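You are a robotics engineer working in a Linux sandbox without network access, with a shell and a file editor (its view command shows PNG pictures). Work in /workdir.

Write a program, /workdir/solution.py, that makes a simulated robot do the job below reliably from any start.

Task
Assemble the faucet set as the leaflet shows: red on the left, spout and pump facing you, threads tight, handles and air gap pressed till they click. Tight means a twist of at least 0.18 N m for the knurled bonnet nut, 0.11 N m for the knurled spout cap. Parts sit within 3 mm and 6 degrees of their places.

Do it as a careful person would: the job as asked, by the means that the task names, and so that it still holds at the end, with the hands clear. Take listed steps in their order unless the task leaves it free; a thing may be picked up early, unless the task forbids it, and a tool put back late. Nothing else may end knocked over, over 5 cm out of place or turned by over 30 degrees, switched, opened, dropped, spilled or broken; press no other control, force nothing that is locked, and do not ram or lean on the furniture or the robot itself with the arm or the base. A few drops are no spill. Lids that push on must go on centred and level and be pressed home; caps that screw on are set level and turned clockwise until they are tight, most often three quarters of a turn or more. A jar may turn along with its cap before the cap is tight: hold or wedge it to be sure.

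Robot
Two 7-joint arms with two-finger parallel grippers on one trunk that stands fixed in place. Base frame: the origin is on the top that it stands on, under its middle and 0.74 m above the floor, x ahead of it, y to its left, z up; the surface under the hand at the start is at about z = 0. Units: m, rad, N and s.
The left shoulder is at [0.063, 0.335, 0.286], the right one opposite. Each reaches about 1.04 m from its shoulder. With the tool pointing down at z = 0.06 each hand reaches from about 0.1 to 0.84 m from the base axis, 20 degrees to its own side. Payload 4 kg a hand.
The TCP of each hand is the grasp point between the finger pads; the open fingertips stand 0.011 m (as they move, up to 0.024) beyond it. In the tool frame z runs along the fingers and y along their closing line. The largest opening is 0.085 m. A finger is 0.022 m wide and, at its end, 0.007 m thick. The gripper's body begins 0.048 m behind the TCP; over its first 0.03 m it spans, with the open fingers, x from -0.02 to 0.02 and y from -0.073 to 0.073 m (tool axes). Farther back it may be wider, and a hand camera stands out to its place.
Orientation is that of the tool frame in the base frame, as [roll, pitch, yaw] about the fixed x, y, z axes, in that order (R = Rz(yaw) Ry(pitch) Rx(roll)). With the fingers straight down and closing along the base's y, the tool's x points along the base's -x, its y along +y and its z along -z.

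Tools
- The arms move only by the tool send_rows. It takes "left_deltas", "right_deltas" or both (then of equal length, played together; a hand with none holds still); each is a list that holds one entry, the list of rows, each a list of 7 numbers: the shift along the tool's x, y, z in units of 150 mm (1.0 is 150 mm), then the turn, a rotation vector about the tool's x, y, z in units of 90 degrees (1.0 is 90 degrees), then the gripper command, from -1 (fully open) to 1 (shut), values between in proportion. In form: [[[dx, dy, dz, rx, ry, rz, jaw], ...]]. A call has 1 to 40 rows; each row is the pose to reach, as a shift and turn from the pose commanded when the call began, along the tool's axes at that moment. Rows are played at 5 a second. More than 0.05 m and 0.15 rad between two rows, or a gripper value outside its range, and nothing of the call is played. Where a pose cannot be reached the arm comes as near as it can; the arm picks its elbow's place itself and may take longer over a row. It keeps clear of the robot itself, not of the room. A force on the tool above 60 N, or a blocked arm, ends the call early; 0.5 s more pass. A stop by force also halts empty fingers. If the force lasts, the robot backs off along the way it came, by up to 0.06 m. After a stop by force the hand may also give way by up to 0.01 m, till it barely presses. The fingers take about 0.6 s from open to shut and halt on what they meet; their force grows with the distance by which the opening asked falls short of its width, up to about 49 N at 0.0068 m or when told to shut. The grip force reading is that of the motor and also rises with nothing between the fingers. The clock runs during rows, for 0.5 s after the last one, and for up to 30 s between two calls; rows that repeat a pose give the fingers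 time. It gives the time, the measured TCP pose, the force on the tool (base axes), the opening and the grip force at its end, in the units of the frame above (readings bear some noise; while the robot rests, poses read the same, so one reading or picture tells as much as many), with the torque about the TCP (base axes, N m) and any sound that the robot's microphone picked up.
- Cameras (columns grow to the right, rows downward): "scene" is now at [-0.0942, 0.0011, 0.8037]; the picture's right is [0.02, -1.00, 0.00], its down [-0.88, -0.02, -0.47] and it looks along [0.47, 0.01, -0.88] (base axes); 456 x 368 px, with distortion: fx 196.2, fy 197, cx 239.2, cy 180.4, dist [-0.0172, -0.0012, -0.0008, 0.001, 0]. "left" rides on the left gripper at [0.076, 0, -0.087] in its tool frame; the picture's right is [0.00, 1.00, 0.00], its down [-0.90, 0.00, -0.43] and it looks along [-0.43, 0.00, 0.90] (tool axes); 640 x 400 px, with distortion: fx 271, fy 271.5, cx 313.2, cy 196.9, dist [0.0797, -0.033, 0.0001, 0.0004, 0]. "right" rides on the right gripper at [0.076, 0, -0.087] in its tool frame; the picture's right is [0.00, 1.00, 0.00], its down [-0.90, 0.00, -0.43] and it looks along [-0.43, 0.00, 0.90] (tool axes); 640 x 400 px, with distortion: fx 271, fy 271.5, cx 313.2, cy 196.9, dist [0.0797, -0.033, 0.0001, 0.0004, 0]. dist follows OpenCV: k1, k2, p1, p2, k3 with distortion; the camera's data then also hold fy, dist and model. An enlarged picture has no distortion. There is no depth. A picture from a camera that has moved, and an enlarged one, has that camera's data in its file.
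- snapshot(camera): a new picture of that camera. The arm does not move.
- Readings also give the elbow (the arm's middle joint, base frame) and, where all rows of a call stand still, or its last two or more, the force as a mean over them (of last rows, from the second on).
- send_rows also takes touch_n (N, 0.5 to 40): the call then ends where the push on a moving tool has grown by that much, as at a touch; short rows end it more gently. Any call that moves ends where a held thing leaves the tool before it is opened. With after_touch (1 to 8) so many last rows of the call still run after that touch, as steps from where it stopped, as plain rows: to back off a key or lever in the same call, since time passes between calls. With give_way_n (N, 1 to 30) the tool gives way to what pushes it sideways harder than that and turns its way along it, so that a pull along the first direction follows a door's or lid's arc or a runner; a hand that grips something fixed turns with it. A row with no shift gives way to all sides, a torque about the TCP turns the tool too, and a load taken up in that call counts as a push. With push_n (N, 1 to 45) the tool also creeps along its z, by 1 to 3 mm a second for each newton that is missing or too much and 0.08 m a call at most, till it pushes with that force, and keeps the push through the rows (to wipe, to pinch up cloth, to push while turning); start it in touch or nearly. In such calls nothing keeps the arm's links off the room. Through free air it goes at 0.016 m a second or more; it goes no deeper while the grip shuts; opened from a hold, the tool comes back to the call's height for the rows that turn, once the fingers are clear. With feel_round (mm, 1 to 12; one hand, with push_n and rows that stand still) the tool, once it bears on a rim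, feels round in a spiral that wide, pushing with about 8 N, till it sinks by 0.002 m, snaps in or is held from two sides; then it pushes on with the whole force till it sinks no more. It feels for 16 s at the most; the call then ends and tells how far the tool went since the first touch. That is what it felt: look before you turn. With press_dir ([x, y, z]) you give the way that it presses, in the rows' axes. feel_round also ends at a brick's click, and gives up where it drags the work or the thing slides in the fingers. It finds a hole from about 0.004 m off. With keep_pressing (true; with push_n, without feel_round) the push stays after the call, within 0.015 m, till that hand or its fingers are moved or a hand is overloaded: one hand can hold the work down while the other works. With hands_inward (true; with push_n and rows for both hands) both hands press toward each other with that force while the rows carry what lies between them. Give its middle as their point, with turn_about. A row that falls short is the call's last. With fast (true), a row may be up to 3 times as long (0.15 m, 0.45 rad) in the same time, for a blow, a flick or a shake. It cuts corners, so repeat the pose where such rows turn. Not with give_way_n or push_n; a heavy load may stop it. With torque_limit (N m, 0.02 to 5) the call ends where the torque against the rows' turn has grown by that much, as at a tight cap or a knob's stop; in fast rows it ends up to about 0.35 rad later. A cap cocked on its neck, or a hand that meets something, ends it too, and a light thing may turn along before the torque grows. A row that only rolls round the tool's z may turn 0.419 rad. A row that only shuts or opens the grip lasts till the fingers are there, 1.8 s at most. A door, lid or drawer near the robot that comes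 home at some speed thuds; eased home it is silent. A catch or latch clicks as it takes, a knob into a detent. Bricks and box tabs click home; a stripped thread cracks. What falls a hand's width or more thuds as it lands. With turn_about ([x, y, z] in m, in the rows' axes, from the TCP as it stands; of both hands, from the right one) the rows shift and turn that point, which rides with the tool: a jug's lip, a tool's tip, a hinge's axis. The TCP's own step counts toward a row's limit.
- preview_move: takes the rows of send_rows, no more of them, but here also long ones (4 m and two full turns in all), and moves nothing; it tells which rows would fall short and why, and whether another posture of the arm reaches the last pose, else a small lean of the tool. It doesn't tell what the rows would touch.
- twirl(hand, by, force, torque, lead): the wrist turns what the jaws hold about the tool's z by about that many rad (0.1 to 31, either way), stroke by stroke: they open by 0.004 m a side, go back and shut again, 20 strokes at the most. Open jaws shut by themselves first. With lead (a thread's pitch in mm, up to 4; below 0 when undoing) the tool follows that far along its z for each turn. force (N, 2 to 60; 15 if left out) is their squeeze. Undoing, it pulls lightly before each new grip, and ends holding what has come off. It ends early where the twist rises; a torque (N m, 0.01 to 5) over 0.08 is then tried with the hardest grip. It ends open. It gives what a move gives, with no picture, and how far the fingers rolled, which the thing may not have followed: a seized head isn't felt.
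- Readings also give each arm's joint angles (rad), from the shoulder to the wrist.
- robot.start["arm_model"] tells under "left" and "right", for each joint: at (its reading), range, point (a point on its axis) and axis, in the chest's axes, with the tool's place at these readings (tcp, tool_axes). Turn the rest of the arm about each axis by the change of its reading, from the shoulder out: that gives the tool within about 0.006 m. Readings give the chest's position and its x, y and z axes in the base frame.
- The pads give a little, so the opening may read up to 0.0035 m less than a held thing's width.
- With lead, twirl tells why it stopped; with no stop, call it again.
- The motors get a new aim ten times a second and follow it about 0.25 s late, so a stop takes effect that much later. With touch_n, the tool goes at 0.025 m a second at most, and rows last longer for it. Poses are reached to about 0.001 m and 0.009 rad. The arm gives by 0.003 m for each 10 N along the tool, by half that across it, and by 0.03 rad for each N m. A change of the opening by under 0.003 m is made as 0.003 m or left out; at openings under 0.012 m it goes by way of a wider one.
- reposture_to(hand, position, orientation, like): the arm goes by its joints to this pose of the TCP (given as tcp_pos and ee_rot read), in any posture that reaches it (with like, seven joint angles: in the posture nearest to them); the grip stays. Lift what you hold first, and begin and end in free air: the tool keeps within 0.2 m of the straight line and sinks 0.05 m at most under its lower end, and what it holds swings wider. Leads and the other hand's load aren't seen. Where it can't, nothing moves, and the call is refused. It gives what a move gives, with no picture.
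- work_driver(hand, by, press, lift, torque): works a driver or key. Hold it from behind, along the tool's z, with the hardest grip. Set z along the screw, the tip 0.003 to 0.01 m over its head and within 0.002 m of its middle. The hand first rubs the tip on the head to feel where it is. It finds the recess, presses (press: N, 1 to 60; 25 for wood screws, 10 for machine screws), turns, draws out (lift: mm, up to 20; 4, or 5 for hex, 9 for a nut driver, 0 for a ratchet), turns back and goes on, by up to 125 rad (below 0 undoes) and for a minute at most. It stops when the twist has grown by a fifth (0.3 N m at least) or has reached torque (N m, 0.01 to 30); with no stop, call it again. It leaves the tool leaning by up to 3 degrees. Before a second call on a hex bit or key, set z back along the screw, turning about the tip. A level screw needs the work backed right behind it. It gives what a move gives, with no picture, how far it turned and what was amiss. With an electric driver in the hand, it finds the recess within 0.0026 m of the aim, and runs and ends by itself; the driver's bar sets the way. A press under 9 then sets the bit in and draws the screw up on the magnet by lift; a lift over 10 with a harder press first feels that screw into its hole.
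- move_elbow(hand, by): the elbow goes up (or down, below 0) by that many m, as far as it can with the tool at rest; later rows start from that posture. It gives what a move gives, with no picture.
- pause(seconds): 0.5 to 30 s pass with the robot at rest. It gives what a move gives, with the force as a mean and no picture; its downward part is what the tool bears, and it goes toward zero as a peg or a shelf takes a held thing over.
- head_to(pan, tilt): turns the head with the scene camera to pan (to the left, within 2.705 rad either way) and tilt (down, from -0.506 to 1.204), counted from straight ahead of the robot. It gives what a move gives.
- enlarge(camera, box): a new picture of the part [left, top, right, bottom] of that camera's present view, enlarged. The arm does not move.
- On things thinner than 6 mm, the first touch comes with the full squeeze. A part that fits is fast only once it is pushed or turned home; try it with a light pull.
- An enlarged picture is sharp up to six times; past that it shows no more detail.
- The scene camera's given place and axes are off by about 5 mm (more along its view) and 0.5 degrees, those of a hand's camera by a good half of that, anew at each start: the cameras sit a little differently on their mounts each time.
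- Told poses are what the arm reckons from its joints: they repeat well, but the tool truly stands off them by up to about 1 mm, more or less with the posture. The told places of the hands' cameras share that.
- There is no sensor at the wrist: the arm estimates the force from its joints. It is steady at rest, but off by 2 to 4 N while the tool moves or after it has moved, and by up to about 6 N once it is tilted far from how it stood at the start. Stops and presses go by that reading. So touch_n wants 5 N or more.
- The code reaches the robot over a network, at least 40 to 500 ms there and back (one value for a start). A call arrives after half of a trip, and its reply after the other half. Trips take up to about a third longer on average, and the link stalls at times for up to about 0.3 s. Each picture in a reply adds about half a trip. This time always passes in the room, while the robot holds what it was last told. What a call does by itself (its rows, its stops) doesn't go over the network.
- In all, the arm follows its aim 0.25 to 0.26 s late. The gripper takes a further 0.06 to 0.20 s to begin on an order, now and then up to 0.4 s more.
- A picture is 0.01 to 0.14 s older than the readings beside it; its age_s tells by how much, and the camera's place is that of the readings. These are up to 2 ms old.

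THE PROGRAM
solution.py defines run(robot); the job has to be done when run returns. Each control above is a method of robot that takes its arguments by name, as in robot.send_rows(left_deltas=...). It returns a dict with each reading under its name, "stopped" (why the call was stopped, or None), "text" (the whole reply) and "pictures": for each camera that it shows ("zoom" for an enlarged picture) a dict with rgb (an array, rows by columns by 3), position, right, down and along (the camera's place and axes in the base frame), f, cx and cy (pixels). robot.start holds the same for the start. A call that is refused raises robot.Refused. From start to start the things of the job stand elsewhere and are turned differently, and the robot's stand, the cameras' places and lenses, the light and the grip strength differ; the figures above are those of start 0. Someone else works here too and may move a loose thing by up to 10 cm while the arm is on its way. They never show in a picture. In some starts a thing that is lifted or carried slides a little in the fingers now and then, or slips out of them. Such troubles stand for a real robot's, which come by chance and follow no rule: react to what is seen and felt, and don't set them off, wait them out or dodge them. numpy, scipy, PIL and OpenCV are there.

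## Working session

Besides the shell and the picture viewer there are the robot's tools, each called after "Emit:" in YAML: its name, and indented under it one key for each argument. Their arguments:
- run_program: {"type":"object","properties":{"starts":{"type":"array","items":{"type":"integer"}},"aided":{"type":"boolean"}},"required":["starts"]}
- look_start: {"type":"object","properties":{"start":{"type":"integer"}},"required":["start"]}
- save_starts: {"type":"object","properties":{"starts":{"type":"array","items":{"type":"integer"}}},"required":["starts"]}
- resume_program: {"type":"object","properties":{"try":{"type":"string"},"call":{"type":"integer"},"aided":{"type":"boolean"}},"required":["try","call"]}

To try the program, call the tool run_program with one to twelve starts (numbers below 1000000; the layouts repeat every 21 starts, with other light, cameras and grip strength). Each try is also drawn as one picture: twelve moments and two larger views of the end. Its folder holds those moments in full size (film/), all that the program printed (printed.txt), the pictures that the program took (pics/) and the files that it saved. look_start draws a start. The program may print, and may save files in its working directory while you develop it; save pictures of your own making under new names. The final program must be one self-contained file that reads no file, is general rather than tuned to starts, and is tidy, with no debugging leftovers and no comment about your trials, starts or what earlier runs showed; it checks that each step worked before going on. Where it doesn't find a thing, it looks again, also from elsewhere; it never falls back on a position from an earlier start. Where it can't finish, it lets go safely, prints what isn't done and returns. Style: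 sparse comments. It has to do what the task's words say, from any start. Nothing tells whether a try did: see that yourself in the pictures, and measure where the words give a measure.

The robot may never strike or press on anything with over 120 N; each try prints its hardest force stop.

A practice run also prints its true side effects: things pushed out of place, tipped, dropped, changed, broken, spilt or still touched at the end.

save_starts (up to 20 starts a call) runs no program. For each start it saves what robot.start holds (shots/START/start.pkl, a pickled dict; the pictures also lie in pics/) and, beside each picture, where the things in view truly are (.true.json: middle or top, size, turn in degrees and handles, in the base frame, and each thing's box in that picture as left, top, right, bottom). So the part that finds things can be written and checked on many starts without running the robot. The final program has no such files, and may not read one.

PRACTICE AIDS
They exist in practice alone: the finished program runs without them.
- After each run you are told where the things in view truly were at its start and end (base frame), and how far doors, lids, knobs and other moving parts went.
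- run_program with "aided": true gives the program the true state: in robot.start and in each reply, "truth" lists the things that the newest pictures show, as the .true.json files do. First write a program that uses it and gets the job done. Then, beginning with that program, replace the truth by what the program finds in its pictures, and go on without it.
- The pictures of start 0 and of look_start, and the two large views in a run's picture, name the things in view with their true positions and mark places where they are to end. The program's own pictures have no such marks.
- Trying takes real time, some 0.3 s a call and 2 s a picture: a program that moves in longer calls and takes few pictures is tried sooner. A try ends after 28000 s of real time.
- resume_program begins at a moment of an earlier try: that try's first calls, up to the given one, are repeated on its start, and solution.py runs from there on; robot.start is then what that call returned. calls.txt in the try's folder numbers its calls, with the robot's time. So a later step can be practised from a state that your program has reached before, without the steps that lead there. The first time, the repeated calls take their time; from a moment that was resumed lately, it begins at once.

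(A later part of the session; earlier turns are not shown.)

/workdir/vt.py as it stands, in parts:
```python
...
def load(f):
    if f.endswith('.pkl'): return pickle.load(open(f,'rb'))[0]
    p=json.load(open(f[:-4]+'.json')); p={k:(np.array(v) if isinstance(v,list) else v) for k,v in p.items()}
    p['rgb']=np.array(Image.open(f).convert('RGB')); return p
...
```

```bash
cd /workdir; cat src/60_worker.py src/70_fitter.py
```

```text
# ---------------------------------------------------------------- moving and looking

def box_around(point, half):
    return point + np.array(list(itertools.product((-1, 1), repeat=3))) * half


class Worker:
    """Moves the hands over the bench and keeps its picture of the bench up to date."""

    def __init__(self, robot):
        self.cell = Cell(robot)
        self.arms = self.cell.arms
        self.bench = Bench(self.arms)
        self.active = None

    def travel(self, arm, T, q):
        """Follows the arc of the joints to T, lifted over whatever stands in the way."""
        if self.active not in (None, arm):
            self.park(self.active)
        self.active = arm
        relief = self.bench.relief(arm.load)
        points = hand_points(arm.width)
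        if arm.load:
            points = np.vstack([points, apply(arm.held, arm.load.shape.hull())])

        def route(*postures):
            arc = [arm.links.forward(a + (b - a) * t)[0] for a, b in zip(postures, postures[1:])
                   for t in np.linspace(0, 1, int(np.abs(b - a).max() / 0.08) + 2)]
            arc = [arm.aim] + arc[1:-1] + [T]
            lifts = [max(relief.sunk(apply(P, points), -1) + 0.02, 0) for P in arc]
            lifts = ndimage.maximum_filter1d(lifts, 3)
            return [shift(z=lift) @ P for lift, P in zip(lifts, arc)] + [T], max(lifts)

        path, lift = route(arm.joints, q)
        if lift > 0.15:
            middle = arm.links.forward((arm.joints + q) / 2)[0]
            middle[:3, 3] = 0.42, 0.5 * middle[1, 3], 0.33
            via = arm.links.inverse(middle, (arm.joints + q) / 2, 1.0)[0]
            if via is not None:
                path = min((path, lift), route(arm.joints, via, q), key=lambda option: option[1])[0]
        if not arm.line(*path, step=0.045):
            if self.cell.reading['stopped']:
                raise Trouble('the arm met something on its way')
            arm.line(shift(z=max(0.38 - arm.aim[2, 3], 0)) @ arm.aim)
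            high = shift(z=max(0.38 - T[2, 3], 0)) @ T
            if not arm.jump(high, q):
                raise Trouble('the arm met something on its way')
            arm.go(T)
        if np.abs(arm.joints - q).max() > 0.35:
            arm.jump(T, q)

    def park(self, arm):
        T = shift(0.2, 0.62 * arm.side, 0.42) @ downward(0.6 * arm.side)
        self.active = arm
        arm.opening = OPEN
        self.travel(arm, T, arm.links.inverse(T, arm.joints)[0])
        self.active = None

    def look(self, arm, points, *ignored):
        """A view of the points, knowing what hides them: the fingers, their load and other things."""
        view = self.cell.photograph(arm.name, arm.pose @ arm.camera, points)
        if arm.load:
            arm.load.pose = arm.pose @ arm.held
        view.hand = view.depths([(finger_shape(arm.width), arm.pose)])
        view.front = np.minimum(view.hand, view.depths(self.bench.things(*ignored)))
        return view

    def overlook(self, point, height, arms, yaws=range(-180, 180, 30), avoid=None):
        """Brings a camera over the point, looking down past the fingers; gives its arm."""
        relief, options = self.bench.relief(), []
        for arm, yaw, lean in itertools.product(arms, yaws, (0, 10, 20)):
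            inward = unit((arm.links.shoulder - point) * [1, 1, 0])
            T = (pose(point) @ turn(np.cross(EZ, inward), lean * DEG) @ shift(z=height)
                 @ downward(yaw * DEG, -13 * DEG) @ pose(-arm.camera[:3, 3]))
            q, strain = arm.links.inverse(T, arm.joints)
            if q is not None and relief.sunk(apply(T, hand_points(OPEN)), -1) < -0.02:
                same = avoid is not None and np.linalg.norm(T[:3, 3] - avoid) < 0.06
                options.append((strain + lean / 10 + 0.1 * np.abs(q - arm.joints).sum() + (arm is not self.active)
                                + 9 * same, arm, T, q))
        if not options:
            raise Trouble('no camera gets there')
        _, arm, T, q = min(options, key=lambda option: option[0])
        arm.opening = OPEN
        self.travel(arm, T, q)
        return arm

    def scene_view(self, pan, half):
        self.cell.call('head_to', pan=pan, tilt=1.05)
        eye = eye_of(self.cell.call('snapshot', camera='scene')['pictures']['scene'])
        middle = eye[:3, 3] - eye[:3, 2] * eye[2, 3] / eye[2, 2]
        return self.cell.photograph('scene', eye, box_around(middle, (half / 2, half, 0))), middle

    def find_deck(self):
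        bench = self.bench
        whole = Shape(2)
        whole.skin = np.vstack([bench.deck.skin, bench.valve.skin[::4]])
        for pan in (0.0, 0.45, -0.45):
            view, middle = self.scene_view(pan, 0.42)
            for _, T in Plan(view, middle, (0.25, 0.4)).search(whole, pose(), np.arange(-45, 46, 3) * DEG, 2):
                T = fit([view], [(bench.valve, T), (bench.deck, T)], spreads(6, 6, 2, 0.1, 0.1, 2), T) @ T
                edge, colour, share = likeness(view, bench.valve, T)
                if edge * colour > 0.3 and share > 0.9:
                    bench.pose = shift(*T[:2, 3]) @ turn(EZ, yaw_of(T))
                    return
        raise Trouble('the deck is not to be seen')

    def calibrate(self, arm):
        """Finds how the camera sits on the hand, and the deck's pose, from the valve seen from all sides."""
        bench, views = self.bench, []
        socket = apply(bench.pose, (0, 0.06 * arm.side, 0.118))
        for yaw, tilt, height in ((90, 0, 0.11), (0, -25, 0.16), (-90, 0, 0.11), (-170, -25, 0.16), (-45, 10, 0.2)):
            T = pose(socket) @ downward(yaw * DEG * arm.side, tilt * DEG) @ shift(z=-height)
            q = arm.links.inverse(T, arm.joints)[0]
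            if q is not None:
                self.travel(arm, T, q)
                views.append(self.look(arm, apply(bench.pose, box_around((0, 0.05 * arm.side, 0.13), (0.02, 0.075, 0.04)))))
                views[-1].front = views[-1].hand
        eyes = [view.eye for view in views]

        def observe(values):
            T = bench.pose @ twist(values)
            for view, eye in zip(views, eyes):
                view.eye = eye @ twist(values[6:])
                points, normals = view.edges(bench.valve, T, view.depths([(bench.valve, T)]))
                pulls = view.pulls(points, normals)
                yield view, points, normals, np.hstack([levers(points, pulls, T), -levers(points, pulls, view.eye)])

        spread = np.r_[spreads(6, 6, 0.4, 0.1, 0.1, 0.8), spreads(2, 2, 3, 0.3, 0.3, 0.3)]
        values = align(observe, spread, (1, 0.5, 0.25, 0.1, 0, 0))
        list(observe(values))
        deck = bench.pose @ twist(values)
        if len(views) < 3 or min(likeness(view, bench.valve, deck)[0] for view in views) < 0.4:
            raise Trouble('the valve body is not where it seemed to be')
        self.cell.mounts[arm.name] = self.cell.mounts[arm.name] @ twist(values[6:])
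        arm.deck = bench.pose = shift(*deck[:3, 3]) @ turn(EZ, yaw_of(deck))

    def guesses(self, plan, part, fallen):
        """Poses of the part in the plan's view, each with its merit."""
        bases = [part.resting(rest) for rest in (part.rests if fallen or part.sinks else part.rests[:1])]
        for T in bases + part.stands:
            yaws = part.yaws(T)
            for score, guess in plan.search(part.shape, T, yaws, 3):
                guess = settle([plan.view], part.shape, guess, spreads(3, 3, 0.5, 0.3, 0.3, 4), rounds=(1, 0))
                edge, colour, share = likeness(plan.view, part.shape, guess)
                yield edge * (score * colour * share) ** 0.5, part, guess

    def identify(self, views, parts, fallen=False):
        """Gives each of the parts the best pose that no other explains better."""
        found = []
        for view in views:
            plan = Plan(view, view.eye[:3, 3], np.full(2, 0.75 * view.eye[2, 3]))
            found += [guess for part in parts for guess in self.guesses(plan, part, fallen)]
        for merit, part, T in sorted(found, key=lambda guess: -guess[0]):
            points = apply(T, part.shape.hull(0.006))
            others = [apply(p.pose, p.shape.hull(0.006)) for p in self.bench.parts if p.pose is not None]
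            if part.pose is None and merit > 0.3 and all(
                    (cKDTree(other).query(points)[0] < 0.008).mean() < 0.25 for other in others):
                part.pose = T

    def survey(self):
        bench, views = self.bench, []
        for arm in self.arms:
            self.calibrate(arm)
            for y in (0.15, 0.43):
                point = apply(bench.pose, (0, y * arm.side, 0))
                self.overlook(point, 0.47, [arm], [90 * arm.side + d for d in (0, -10, 10)])
                views.append(self.look(arm, box_around(point, (0.27, 0.17, 0))))
        self.identify(views, bench.parts)
        for view in views:
            bench.note(view)
        for part in bench.parts:
            if part.pose is None:
                self.seek(part)
        nuts = [part for part in bench.parts if 'nut' in part.name]
        nuts[0].pose, nuts[1].pose = sorted((nut.pose for nut in nuts), key=lambda T: -T[1, 3])

    def seek(self, part, near=None):
        """Looks for the part, however it lies: first near a point, then all over the bench."""
        bench = self.bench
        part.pose = None
        points = [apply(bench.pose, (x, y, 0)) for x in (-0.2, 0.04, 0.28) for y in (-0.45, -0.15, 0.15, 0.45)]
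        points.sort(key=lambda p: bench.bare[cells(box_around(p, (0.08, 0.1, 0)))].mean() if near is None
                    else np.linalg.norm(p - near))
        for point in ([] if near is None else [near * [1, 1, 0]]) + points:
            try:
                arm = self.overlook(point, 0.42, self.arms)
            except Trouble:
                continue
            view = self.look(arm, box_around(point, (0.18, 0.18, 0)))
            self.identify([view], [p for p in bench.parts if p.pose is None], fallen=True)
            bench.note(view)
            if part.pose is not None:
                return
        raise Trouble(f'the {part.name} is nowhere to be seen')

    def spot(self, arm, part, margin):
        """Looks at the part where it was last seen and, if it is not there, in the rest of the view."""
        middle = apply(part.pose, part.shape.hull()).mean(0)
        wide = np.vstack([apply(part.pose, part.shape.hull(0.01)), box_around(middle, (margin, margin, 0))])
        view = self.look(arm, wide, part)
        T = settle([view], part.shape, part.pose, spreads(3, 3, 0.5, 1, 1, 3))
        edge, colour, share = likeness(view, part.shape, T)
        part.pose = T if edge > 0.45 and colour > 0.4 and share > 0.15 else None
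        if part.pose is None and margin > 0.1:
            self.identify([view], [part], fallen=True)
        if part.pose is not None and margin > 0.1:
            self.bench.note(view)
        if part.pose is None:
            self.seek(part, middle)

    def sight_load(self, arm):
        """Measures how the part sits in the fingers."""
        part, tool = arm.load, arm.pose
        points = apply(arm.held, part.shape.hull(0.008))
        points = points[np.abs(points[:, 0]) < 0.08]
        view = self.look(arm, apply(tool, box_around(points[:, None], 0.004).reshape(-1, 3)), part)
        best = (0, None)
        for tilt in (0, 10, -10, 25, -25, 45, -45):
            start = tool @ turn(EY, tilt * DEG) @ arm.held
            T = settle([view], part.shape, start, spreads(1.5, 0.3, 2.5, 0.5, 3, 0.5) * (2 if tilt else 1), tool)
            best = max(best, (likeness(view, part.shape, T)[0], T), key=lambda option: option[0])
            if best[0] > 0.55:
                break
        if best[0] < 0.35:
            raise Trouble('it cannot be made out in the fingers')
        arm.held = inv(tool) @ best[1]
        part.pose = best[1]

    def sight_place(self, arm, part):
        """The pose of the deck at the part's place, as the camera sees it from here."""
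        bench = self.bench
        place = bench.place(part, arm.deck)
        centre = place[:3, 3] + EZ * part.entry * MM / 2
        view = self.look(arm, box_around(centre, (0.025, 0.025, 0.015 + part.entry * MM / 2)))
        fitted = [p for p in bench.parts if p.fitted and p is not part and p.order != 2]
        things = [(bench.valve, arm.deck), (bench.deck, arm.deck)] + [(p.shape, bench.place(p, arm.deck)) for p in fitted]
        hiding = [(p.shape, p.pose) for p in bench.parts if p not in fitted and p.pose is not None]
        view.front = np.minimum(view.hand, view.depths(hiding))
        return view, fit([view], things, spreads(1, 1, 0.2, 0.02, 0.02, 0.02), pose(centre)) @ arm.deck


# ---------------------------------------------------------------- the job

class Fitter(Worker):
    def approach(self, part):
        """Brings a hand over the part and looks, until a plan fits what it sees."""
        move, refusals = None, 0
        for _ in range(6):
            before, move = move, self.bench.plan(part, move)
            if move is None:
                middle = apply(part.pose, part.shape.hull()).mean(0) * [1, 1, 0]
                self.spot(self.overlook(middle, 0.3, self.arms, avoid=self.active and self.active.pose[:3, 3]), part, 0.14)
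                continue
            arm = move.arm
            if before and before.arm is arm and np.all(np.less(gap(arm.aim, move.take.hover), (0.03, 0.6))):
                return move
            arm.opening = OPEN
            self.travel(arm, move.take.hover, move.take.posture)
            self.spot(arm, part, 0.13)
        raise Trouble('there is no way to take it')

    def fetch(self, part):
        move = self.approach(part)
        arm, take, grip = move.arm, move.take, move.grip
        hold, seen = inv(part.pose) @ take.tool, part.pose
        rise = max(apply(part.pose, part.shape.hull())[:, 2].max() - take.tool[2, 3], 0)
        arm.go(shift(z=min(rise + 0.02, 0.06)) @ take.tool @ BACK, step=0.03)
        self.spot(arm, part, 0.03)
        middle = part.shape.hull().mean(0)
        if gap(seen @ pose(middle), part.pose @ pose(middle))[0] > 0.006 or self.active is not arm:
            raise Trouble('it has been moved')
        tool = part.pose @ hold
        if not part.order and lean_of(part.pose) < 0.05:
            tool = pose(part.pose[:3, 3] - seen[:3, 3]) @ take.tool
        arm.jaws(take.opening)
        if not (arm.feel(tool @ BACK, 0.005, 9) and arm.feel(tool, 0.004, 9)):
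            raise Trouble('the fingers met something on the way down')
        if abs(arm.jaws(0) - grip.width) > 0.0045:
            raise Trouble('the fingers did not get it')
        arm.load, arm.held = part, inv(arm.pose) @ part.pose
        across = inv(grip.tool)[:3, 3] @ EY - arm.held[1, 3]
        arm.held = shift(y=across) @ arm.held
        arm.go(shift(z=0.004) @ arm.aim, step=0.004)
        if take.slide.any() and not arm.feel(pose(take.slide) @ arm.aim, 0.004, 12):
            raise Trouble('it is caught under the deck')
        arm.go(shift(z=0.035) @ arm.aim, step=0.012)
        self.sight_load(arm)
        return move

    def carry(self, arm, goals, rise):
        """Takes the load over the best of the goals; gives that goal and the stance there."""
        put = self.bench.put(arm, self.bench.relief(arm.load), inv(arm.held), arm.width, goals, rise)
        if put.cost == np.inf:
            raise Trouble('it cannot be put there as it sits in the fingers')
        goal = put.tool @ arm.held
        hover = shift(z=put.hover[2, 3] - put.tool[2, 3]) @ put.tool
        q = arm.links.inverse(hover, put.posture, 1.0)[0]
        self.travel(arm, *((put.hover, put.posture) if q is None else (hover, q)))
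        return goal, put

    def release(self, arm, opening):
        part, arm.load = arm.load, None
        if part:
            part.pose = arm.pose @ arm.held
        arm.jaws(opening)
        arm.line(arm.aim @ BACK, step=0.012)
        arm.line(shift(z=0.07) @ arm.aim, step=0.025)

    def lay_down(self, arm):
        part = arm.load
        goals = [(price, T @ S) for price, T in self.bench.layings(part, self.bench.relief(part))
                 for S in (part.twins if lean_of(T) > 0.3 else part.twins[:1])]
        goal, put = self.carry(arm, goals, 0.08)
        arm.go(shift(z=0.015) @ put.tool, step=0.02)
        arm.feel(shift(z=-0.004) @ put.tool, 0.002, 6)
        self.release(arm, put.opening)

    def seat(self, arm, part):
        bench = self.bench
        goal, put = self.carry(arm, bench.seatings(part, bench.relief(part), arm.deck), part.entry * MM + 0.07)
        self.sight_load(arm)
        deck = self.sight_place(arm, part)[1]
        goal, place = deck @ inv(arm.deck) @ goal, bench.place(part, deck)
        tool = goal @ inv(arm.held)

        def standing():
            return (arm.pose @ arm.held)[2, 3] - place[2, 3]

        above = shift(z=place[2, 3] - goal[2, 3] + part.entry * MM + 0.006) @ tool
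        arm.go(shift(z=0.02) @ above, step=0.025)
        arm.go(above, step=0.008)
        wanted = goal[2, 3] - place[2, 3]
        arm.feel(shift(z=-0.003 if wanted < MM else 0) @ tool, 0.0025, 6)
        self.log('touch', arm, part, standing())
        wanted = max(wanted, part.stands_off * MM) + 0.002
        if standing() > wanted:
            arm.push(15, feel_round=3)
            self.log('felt', arm, part, standing())
        clicks = self.cell.clicks
        arm.push(30 if part.clicks else 10)
        self.log('pushed', arm, part, standing())
        self.sight_load(arm)
        self.log('seen', arm, part, standing())
        if standing() > wanted:
            arm.line(above, step=0.01)
            raise Trouble('it does not go on')
        self.release(arm, put.opening)
        part.fitted = True

    def take_in_place(self, part, grips, turns=(0.0,), arms=None):
        """Takes the fitted part with a grip that has room for these turns about its axis."""
        bench, options = self.bench, []
        relief = bench.relief(part)
        for arm, grip, S in itertools.product(arms or self.arms, grips, part.twins):
            T = arm.deck @ inv(bench.pose) @ part.pose @ S @ grip.tool
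            stances = [bench.stance(arm, relief, about(part.pose[:3, 3], turn(EZ, a)) @ T, grip.width, 0.1, (0.005,))
                       for a in turns]
            cost = max(stance.cost for stance in stances) + grip.cost + (arm is not self.active)
            if cost < np.inf:
                options.append((cost + 0.2 * np.abs(stances[0].posture - arm.joints).sum(), arm, stances[0]))
        if not options:
            raise Trouble('there is no room to take hold of it')
        _, arm, stance = min(options, key=lambda option: option[0])
        arm.opening = stance.opening
        self.travel(arm, stance.hover, stance.posture)
        tool = self.sight_place(arm, part)[1] @ inv(arm.deck) @ stance.tool
        arm.go(shift(z=0.01) @ tool @ BACK, step=0.025)
        return arm, tool

    def tighten(self, part):
        grip = min(part.grips, key=lambda grip: grip.cost)
        part.pose = shift(z=part.pose[2, 3]) @ shift(z=-self.bench.place(part)[2, 3]) @ self.bench.place(part)
        grip = dataclasses.replace(grip, tool=shift(z=0.002) @ grip.tool)
        arm, tool = self.take_in_place(part, [grip], (0, 1.0, -1.0))
        if not arm.feel(tool, 0.004, 9):
            raise Trouble('the fingers met something on the way down')
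        for _ in range(4):
            arm.call('twirl', hand=arm.name, by=30, force=20, torque=part.torque, lead=1.5)
            self.log('twirl', arm, part, arm.pose[2, 3] - tool[2, 3])
            if 'rose to the torque' in self.cell.reading['text']:
                break
        else:
            raise Trouble('it does not get tight')
        part.pose = self.bench.place(part)
        self.release(arm, grip.width + 0.012)

    def press(self, part):
        top = part.shape.hull()[:, 2].max()
        tips = Grip(shift(z=top + 0.002) @ downward() @ shift(z=-tip_reach(0)), -0.01, 0, True)
        arm, tool = self.take_in_place(part, [tips])
        clicks = self.cell.clicks
        arm.feel(shift(z=-0.01) @ tool, 0.003, 7)
        arm.push(45)
        self.log('pressed', arm, part, arm.pose[2, 3] - tool[2, 3])
        arm.line(shift(z=0.09) @ arm.aim, step=0.025)
        if self.cell.clicks == clicks:
            raise Trouble('it did not click')

    def swivel(self, part):
        angle = wrap(yaw_of(self.bench.place(part)) - yaw_of(part.pose))
        grips = [grip for grip in part.grips if grip.seats and grip.cost < 0.5]
        arm, tool = self.take_in_place(part, grips, np.linspace(0, angle, 4))
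        if not arm.feel(tool, 0.004, 9):
            raise Trouble('the fingers met something on the way down')
        width = arm.jaws(0)
        axis = (tool @ inv(grips[0].tool))[:3, 3] if False else self.bench.place(part, arm.deck)[:3, 3]
        arm.play([about(axis, turn(EZ, a)) @ tool for a in np.linspace(0, angle, int(abs(angle) / 0.08) + 2)])
        arm.push(10)
        part.pose = self.bench.place(part)
        self.release(arm, width + 0.01)

    def install(self, part):
        clicks = self.cell.clicks
        while not part.fitted:
            move = self.fetch(part)
            if move.seats:
                self.seat(move.arm, part)
            else:
                self.lay_down(move.arm)
        if part.torque:
            self.tighten(part)
        if part.clicks and self.cell.clicks == clicks:
            self.press(part)
        if part.order == 1 and abs(wrap(yaw_of(self.bench.place(part)) - yaw_of(part.pose))) > 3 * DEG:
            self.swivel(part)
        self.log('done', self.active, part, 0)
        part.pose = self.bench.place(part)

    def recover(self, part):
        arm = self.active
        if arm.load and arm.width > 0.003:
            self.lay_down(arm)
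        else:
            lost, arm.load = arm.load, None
            self.release(arm, min(arm.width + 0.01, OPEN))
            if lost:
                self.seek(part, arm.pose[:3, 3])

    def work(self):
        for arm in self.arms:
            self.park(arm)
        self.find_deck()
        self.survey()
        for part in self.bench.parts:
            for _ in range(4):
                try:
                    self.install(part)
                    break
                except Trouble as trouble:
                    print(f'{part.name}: {trouble}')
                    self.recover(part)
            else:
                return
        self.park(self.active)
```

```bash
cd /workdir; cat dev/trace.py dev/t4.py dev/truth.py tmp/p1.py tmp/f2.py
```

```text
import time, pickle
np.set_printoptions(precision=1, suppress=True, linewidth=200)
LOG = open('log.txt', 'w'); T0 = time.time()
def say(*a): print(*a, file=LOG, flush=True)
def extra(d):
    return ' | '.join(l[:170] for l in d['text'].split('\n') if not l.startswith(('time_s', 'left_', 'right_', 'chest', 'head pan', 'left joints', 'right joints', 'stops so far')))
_call = Cell.call
def call(s, name, **kw):
    s.n = getattr(s, 'n', 0) + 1
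    d = _call(s, name, **kw); e = extra(d)
    if name == 'enlarge': s.last = d['pictures']['zoom']
    elif e and name not in ('snapshot', 'head_to'): say('    >', s.n, name, e[:330].replace('the force on the tool changed by as much as was asked', 'touch'))
    elif name == 'reposture_to': say('    >', s.n, name)
    return d
Cell.call = call
def truth_of(w, part, T=None):
    T = part.pose if T is None else T
    l = [t for t in w.cell.reading.get('truth') or [] if t['name'] == TN.get(part.name, part.name)]
    if not l or T is None: return None, ''
    P = part.shape.skin[:, :3]; c = apply(T, (P.min(0) + P.max(0)) / 2)
    t = min(l, key=lambda t: np.linalg.norm(c - t['centre']))
    return t, 'err%s lean %.0f/%s' % ((c - t['centre']) / MM, lean_of(T) / DEG, t['tilt'])
_look = Worker.look
def look(w, arm, points, *ignored):
    v = _look(w, arm, points, *ignored); c = w.cell
    import sys; why = sys._getframe(1).f_code.co_name
    n = 'v%04d_%s' % (c.n, why); p = dict(c.last)
    cv2.imwrite(n + '.jpg', p.pop('rgb')[:, :, ::-1], [cv2.IMWRITE_JPEG_QUALITY, 98, cv2.IMWRITE_JPEG_SAMPLING_FACTOR, cv2.IMWRITE_JPEG_SAMPLING_FACTOR_444])
    p.update(cam=arm.name, tool=arm.pose, width=arm.width, truth=c.reading.get('truth'), deck=w.bench.pose, armdeck=arm.deck, eye=v.eye, wood=c.wood[arm.name],
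             parts={q.name: (q.pose, q.fitted) for q in w.bench.parts}, job=getattr(w, 'job', None), load=arm.load and arm.load.name, held=arm.held)
    pickle.dump(p, open(n + '.pk', 'wb'))
    return v
Worker.look = look
def traced(cls, name, after=None):
    f = getattr(cls, name)
    def g(w, *a, **k):
        r = f(w, *a, **k); say(w.cell.n, 't%.0f' % w.cell.reading['time_s'], name, after(w, r, *a) if after else ''); return r
    setattr(cls, name, g)
def tilt(T): return np.arccos(-T[2, 2]) / DEG
_like = likeness; LAST = [None]
def likeness(*a): LAST[0] = _like(*a); return LAST[0]
def lk(): return 'like %.2f %.2f %.2f' % LAST[0]
traced(Worker, 'find_deck', lambda w, r: (w.bench.pose[:3, 3] / MM, round(yaw_of(w.bench.pose) / DEG, 2), lk()))
traced(Worker, 'calibrate', lambda w, r, a: '%s %s %.2f mount %s %s %s' % (a.name, a.deck[:3, 3] / MM, yaw_of(a.deck) / DEG, w.cell.mounts[a.name][:3, 3] / MM, rotvec(w.cell.mounts[a.name]) / DEG * 10, lk()))
traced(Worker, 'spot', lambda w, r, a, p, m: '%s %s %s' % (m, lk(), truth_of(w, p)[1]))
traced(Worker, 'seek', lambda w, r, p, *a: '%s %s %s' % (p.name, p.pose[:3, 3] / MM, truth_of(w, p)[1]))
traced(Worker, 'sight_place', lambda w, r, a, p: 'shift %s' % ((w.bench.place(p, r[1]) - w.bench.place(p, a.deck))[:3, 3] / MM))
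traced(Fitter, 'approach', lambda w, m, p: '%s w%.0f tilt %.0f/%.0f cost %.1f %.1f %.1f seats %s at %s' % (m.arm.name, m.grip.width / MM, tilt(m.take.tool), tilt(m.put.tool), m.grip.cost, m.take.cost, m.put.cost, m.seats, m.take.tool[:3, 3] / MM))
traced(Fitter, 'lay_down')
_sl = Worker.sight_load
def sight_load(w, a):
    h = a.held; _sl(w, a); D = a.held @ inv(h)
    say(w.cell.n, 'load w%.1f moved %s %s' % (a.width / MM, D[:3, 3] / MM, rotvec(D) / DEG), lk(), truth_of(w, a.load)[1])
Worker.sight_load = sight_load
def log(w, tag, a, part, x):
    t = truth_of(w, part, w.bench.place(part))[0]
    say(w.cell.n, 't%.0f' % w.cell.reading['time_s'], tag, '%.1f' % (x / MM), 'F', a.read('wrist_force'), t and ((np.array(t['centre']) - w.F) / MM, t['yaw'], t['tilt'], t['foot_top_z']))
Fitter.log = log
_inst = Fitter.install
def install(w, part):
    w.job = part.name; say('=====', part.name, 'real %.0f' % (time.time() - T0)); _inst(w, part)
Fitter.install = install
_rec = Fitter.recover
def recover(w, part):
    import sys; say('!!!!!', w.cell.n, part.name, sys.exc_info()[1]); _rec(w, part)
Fitter.recover = recover
def begin(robot):
    w = Fitter(robot); w.F = np.zeros(3)
    if robot.start.get('truth'): w.F = true_parts([], robot.start['truth'])[:3, 3]
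    return w
_id = Worker.identify
def identify(w, views, parts, fallen=False):
    _id(w, views, parts, fallen)
    if len(views) < 4: return
    ref = catalogue(); true_parts(ref, w.cell.robot.start['truth'])
    for p, r in zip(w.bench.parts, ref):
        if 'nut' in p.name and p.pose is not None or p.name == 'soap pump' or r.pose is None: continue
        if p.pose is None or np.linalg.norm(p.pose[:3, 3] - r.pose[:3, 3]) > 0.008: say('WRONG', p.name, p.pose is None); p.pose = r.pose
Worker.identify = identify
_fetch = Fitter.fetch; DONE = set()
def fetch(w, part):
    m = _fetch(w, part); a = m.arm
    if BOOTH and 'cold' not in part.name and part.name not in DONE:
        DONE.add(part.name); b = w.arms[a.side > 0]
        mid = (part.shape.skin[:, :3].min(0) + part.shape.skin[:, :3].max(0)) / 2; C = np.array([0.42, 0.1 * a.side, 0.36]); r = np.abs(part.shape.hull() - mid).max()
        opts = [pose(C) @ turn(EZ, y) @ pose(-mid) @ inv(a.held) for y in ((0, np.pi) if part.order in (1, 2) else np.arange(0, 6.28, 0.1))]
        opts = [(s + (0 if part.order in (1, 2) else 20 * abs(T[1, 1])), T, q) for T in opts for q, s in [a.links.inverse(T, a.joints)] if q is not None]
        _, T, q = min(opts, key=lambda o: o[0]); w.travel(a, T, q); w.sight_load(a)
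        for el in (0, 35):
            d = np.array([0, a.side * np.cos(el * DEG), np.sin(el * DEG)])
            T = pose(C - d * (0.2 + r)) @ downward(a.side * np.pi / 2, -(90 + el) * DEG - 15 * DEG) @ pose(-b.camera[:3, 3])
            q = b.links.inverse(T, b.joints)[0]
            if q is None or el and part.order in (1, 2): continue
            try: b.jump(T, q)
            except Exception as e: say('booth', e); continue
            booth(w, b, box_around(C, (r, 0, np.abs(part.shape.hull() - mid)[:, 2].max())))
        T = shift(0.2, 0.62 * b.side, 0.42) @ downward(0.6 * b.side); b.jump(T, b.links.inverse(T, b.joints)[0])
    return m
def booth(w, b, pts): w.look(b, pts)
Fitter.fetch = fetch
def run(robot):
    global BOOTH
    w = begin(robot); BOOTH = abs(w.F[1]) < 0.01
    try: w.work()
    finally: print('real', time.time() - T0, 'sim', w.cell.reading['time_s'], [p.name for p in w.bench.parts if not p.fitted])
TN = {'spout': 'swivel spout', 'spout cap': 'knurled spout cap', 'hot handle': 'hot faucet handle', 'cold handle': 'cold faucet handle', 'pump collar': 'soap pump collar', 'hot bonnet nut': 'knurled bonnet nut', 'cold bonnet nut': 'knurled bonnet nut'}
def true_mid(part):
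    P = part.shape.skin[:, :3]
    return {'spout': np.array([0.082, 0, 0.048]), 'soap pump': np.array([0.0305, 0, 0.0545])}.get(part.name, (P.min(0) + P.max(0)) / 2)
def true_pose(part, t):
    yaw = t['yaw'] * DEG
    if part.name == 'spout': R = turn(EZ, yaw - np.pi / 2) @ turn(EY, t['tilt'] * DEG)
    elif part.name == 'soap pump': R = turn(EZ, yaw - np.pi / 2) if t['tilt'] < 45 else turn(EZ, yaw + np.pi) @ turn(EY, 7.5 * DEG) @ turn(EX, -np.pi / 2)
    else: R = turn(EZ, yaw)
    return pose(t['centre']) @ R @ pose(-true_mid(part))
def true_parts(parts, things):
    for part in parts:
        l = sorted([t for t in things if t['name'] == TN.get(part.name, part.name)], key=lambda t: -t['centre'][1] * part.place[0])
        if l: part.pose = true_pose(part, l[0])
    sp = [t for t in things if t['name'] == 'swivel spout'][0]['centre']
    return shift(round(sp[0] - 0.071, 3), sp[1] + 0.385)
exec(open('dev/off.py').read()); exec(open('dev/truth.py').read())
class Rb: pass
for s in map(int,sys.argv[1:]):
    r=Rb(); r.start=pickle.load(open(f'shots/{s}/start.pkl','rb')); c=Cell(r); b=Bench(c.arms)
    import json
    th=list({(t['name'],tuple(t['centre'])):t for cam in ('scene','left','right') for t in json.load(open(f'shots/{s}/pics/000_{cam}.true.json'))['things']}.values())
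    b.pose=true_parts(b.parts,th)
    for a in c.arms: a.deck=b.pose
    if os.path.exists(f'runs/008_start{s}'):
        for n in ('out_left','in_left','in_right','out_right'):
            p=pic(f'runs/008_start{s}/{n}'); cam=p['cam']; v=View(p,eye_of(p),c.wood[cam]); v.front=v.depths([(finger_shape(.085),p['left' if cam=='left' else 'right_'])]); b.note(v)
    cv2.imwrite(f'tmp/rel{s}.png',cv2.applyColorMap((np.sqrt(b.relief().top[100:550]/.36)*255).astype(np.uint8)[::-1,::-1],cv2.COLORMAP_TURBO))
    out=[];t0=time.time()
    for part in b.parts:
        if part.pose is None: out.append(part.name+" ?"); continue
        m=b.plan(part); tag=''
        if m and not m.seats:
            part.pose=m.put.tool@inv(m.grip.tool); tag='(via %s%.0f w%d c%.1f)'%(m.arm.name[0],np.arccos(-m.take.tool[2,2])/DEG,m.grip.width/MM,m.cost); m=b.plan(part)
        if m is None or not m.seats: out.append(part.name+tag+' NONE')
        elif m.cost>4 or tag or m.take.slide.any(): out.append('%s%s %s%.0f/%.0f c%.1f+%.1f+%.1f%s'%(part.name,tag,m.arm.name[0],np.arccos(-m.take.tool[2,2])/DEG,np.arccos(-m.put.tool[2,2])/DEG,m.grip.cost,m.take.cost,m.put.cost,' slide%d'%(np.linalg.norm(m.take.slide)/MM) if m.take.slide.any() else ''))
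        part.pose=b.place(part)
    print(s,'%.0fs'%(time.time()-t0),' | '.join(out),flush=True)
exec(open('dev/off.py').read())
def mount(p):
    v=View(p,eye_of(p),p['wood']); sh=pad_shape(p['width']); T=p['tool']; frame=pose(T[:3,3],v.eye[:3,:3]); res=[]
    for d in (0,-4,4):
        S=settle([v],sh,pose(d*MM*v.eye[:3,2])@T,spreads(2,2,3,.25,.25,.25),frame,rounds=(1,.4,.15,0,0))
        P,N=v.edges(sh,S,v.front); o,s=nearest_edges(v.profiles(P,N,8),np.zeros(len(P))); M=inv(v.eye)@T@inv(S)@v.eye
        res.append((np.mean(abs(o)<.8),np.r_[M[:3,3]/MM,rotvec(M)/DEG]))
    return res
for d in '140':
    for c in ('left','right'):
        for o in (60,85):
            r=mount(pic('runs/010_start%s/b_fingers_%s_%d'%(d,c,o))); print(d,c,o,np.array([x[0] for x in r]),max(r,key=lambda x:x[0])[1])
```

View /workdir/start0/pics/000_scene.png

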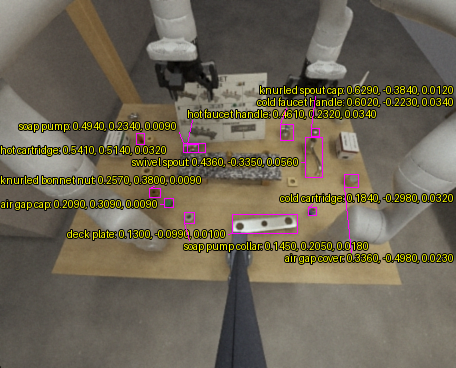

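```bash
cd /workdir; cat dev/off.py; ls runs/009_start1 | head -30; ls runs/009_start1 | wc -l; python3 - <<'E'
import json
d=json.load(open('shots/0/pics/000_scene.true.json'))
for t in d['things']: print({k:v for k,v in t.items() if k!='box'})
E
```

```text
"""offline helpers"""
import glob,pickle,time,sys,os
for _f in sorted(glob.glob('/workdir/src/*.py')): exec(compile(open(_f).read(),_f,'exec'))
np.set_printoptions(precision=2,suppress=True,linewidth=200)
def pic(n):
    p=pickle.load(open(n+'.pk','rb')); p['rgb']=cv2.imread(n+('.png' if os.path.exists(n+'.png') else '.jpg'))[:,:,::-1].copy(); return p
def draw(view,rgb,items,k=1,crop=None):
    im=cv2.resize(rgb[:,:,::-1],None,fx=k,fy=k,interpolation=cv2.INTER_CUBIC) if k!=1 else rgb[:,:,::-1].copy()
    allp=[]
    for it in items:
        sh,T=it[:2]; col=it[2] if len(it)>2 else (255,0,255)
        P,N=view.edges(sh,T,view.depths([(sh,T)]))
        uv=(view.project(P)[0]+.5)*k; allp.append(uv)
        for u,v in uv.astype(int): cv2.circle(im,(u,v),0 if k<2 else 1,col,-1)
    if crop and len(np.vstack(allp)):
        uv=np.vstack(allp); c=(uv.min(0)+uv.max(0))/2; h=max(uv.max(0)-uv.min(0))*.6+4
        im=cv2.resize(cv2.getRectSubPix(im,(int(2*h),int(2*h)),tuple(map(float,c))),(crop,crop),interpolation=cv2.INTER_AREA)
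    return im
def sheet(ims,cols,f='tmp/a.png'):
    H=max(i.shape[0] for i in ims);W=max(i.shape[1] for i in ims)
    ims=[np.pad(i,((0,H-i.shape[0]),(0,W-i.shape[1]),(0,0))) for i in ims]; ims+=[ims[0]*0]*(-len(ims)%cols)
    cv2.imwrite(f,np.vstack([np.hstack(ims[i:i+cols]) for i in range(0,len(ims),cols)]))
def label(im,t): 
    im=np.ascontiguousarray(im); cv2.putText(im,t,(2,12),0,.42,(0,0,0),3); cv2.putText(im,t,(2,12),0,.42,(0,255,255),1); return im
calls.txt
film
film.png
log.txt
pics
printed.txt
solution.py
v0011_calibrate.jpg
v0011_calibrate.pk
v0013_calibrate.jpg
v0013_calibrate.pk
v0015_calibrate.jpg
v0015_calibrate.pk
v0017_calibrate.jpg
v0017_calibrate.pk
v0019_calibrate.jpg
v0019_calibrate.pk
v0022_survey.jpg
v0022_survey.pk
v0024_survey.jpg
v0024_survey.pk
v0028_calibrate.jpg
v0028_calibrate.pk
v0031_calibrate.jpg
v0031_calibrate.pk
v0033_calibrate.jpg
v0033_calibrate.pk
v0035_calibrate.jpg
v0035_calibrate.pk
v0037_calibrate.jpg
195
{'name': 'hot cartridge', 'centre': [0.541, 0.514, 0.032], 'size': [0.027, 0.027, 0.064], 'yaw': 137.0, 'tilt': 0, 'foot_top_z': [0.0, 0.064]}
{'name': 'cold cartridge', 'centre': [0.184, -0.298, 0.032], 'size': [0.027, 0.027, 0.064], 'yaw': -27.0, 'tilt': 0, 'foot_top_z': [0.0, 0.064]}
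{'name': 'deck plate', 'centre': [0.13, -0.099, 0.01], 'size': [0.26, 0.056, 0.02], 'yaw': -82.0, 'tilt': 0, 'foot_top_z': [0.0, 0.02]}
{'name': 'swivel spout', 'centre': [0.436, -0.335, 0.056], 'size': [0.038, 0.202, 0.096], 'yaw': -90.0, 'tilt': 3, 'foot_top_z': [0.002, 0.11]}
{'name': 'soap pump collar', 'centre': [0.145, 0.205, 0.018], 'size': [0.04, 0.038, 0.036], 'yaw': -131.0, 'tilt': 0, 'foot_top_z': [0.0, 0.036]}
{'name': 'soap pump', 'centre': [0.494, 0.234, 0.009], 'size': [0.026, 0.087, 0.109], 'yaw': -170.0, 'tilt': 90, 'foot_top_z': [-0.01, 0.028]}
{'name': 'knurled bonnet nut', 'centre': [0.257, 0.38, 0.009], 'size': [0.041, 0.041, 0.018], 'yaw': -17.0, 'tilt': 0, 'foot_top_z': [0.0, 0.018]}
{'name': 'hot faucet handle', 'centre': [0.461, 0.232, 0.034], 'size': [0.058, 0.058, 0.067], 'yaw': 53.0, 'tilt': 0, 'foot_top_z': [0.0, 0.067]}
{'name': 'knurled bonnet nut', 'centre': [0.477, -0.119, 0.009], 'size': [0.041, 0.041, 0.018], 'yaw': -177.0, 'tilt': 0, 'foot_top_z': [0.0, 0.018]}
{'name': 'cold faucet handle', 'centre': [0.602, -0.223, 0.034], 'size': [0.058, 0.058, 0.067], 'yaw': -175.0, 'tilt': 0, 'foot_top_z': [0.0, 0.067]}
{'name': 'knurled spout cap', 'centre': [0.629, -0.384, 0.012], 'size': [0.037, 0.037, 0.024], 'yaw': 103.0, 'tilt': 0, 'foot_top_z': [0.0, 0.024]}
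{'name': 'air gap cap', 'centre': [0.209, 0.309, 0.009], 'size': [0.035, 0.035, 0.018], 'yaw': -9.0, 'tilt': 0, 'foot_top_z': [0.0, 0.018]}
{'name': 'air gap cover', 'centre': [0.336, -0.498, 0.023], 'size': [0.043, 0.043, 0.046], 'yaw': 6.0, 'tilt': 0, 'foot_top_z': [0.0, 0.046]}
```

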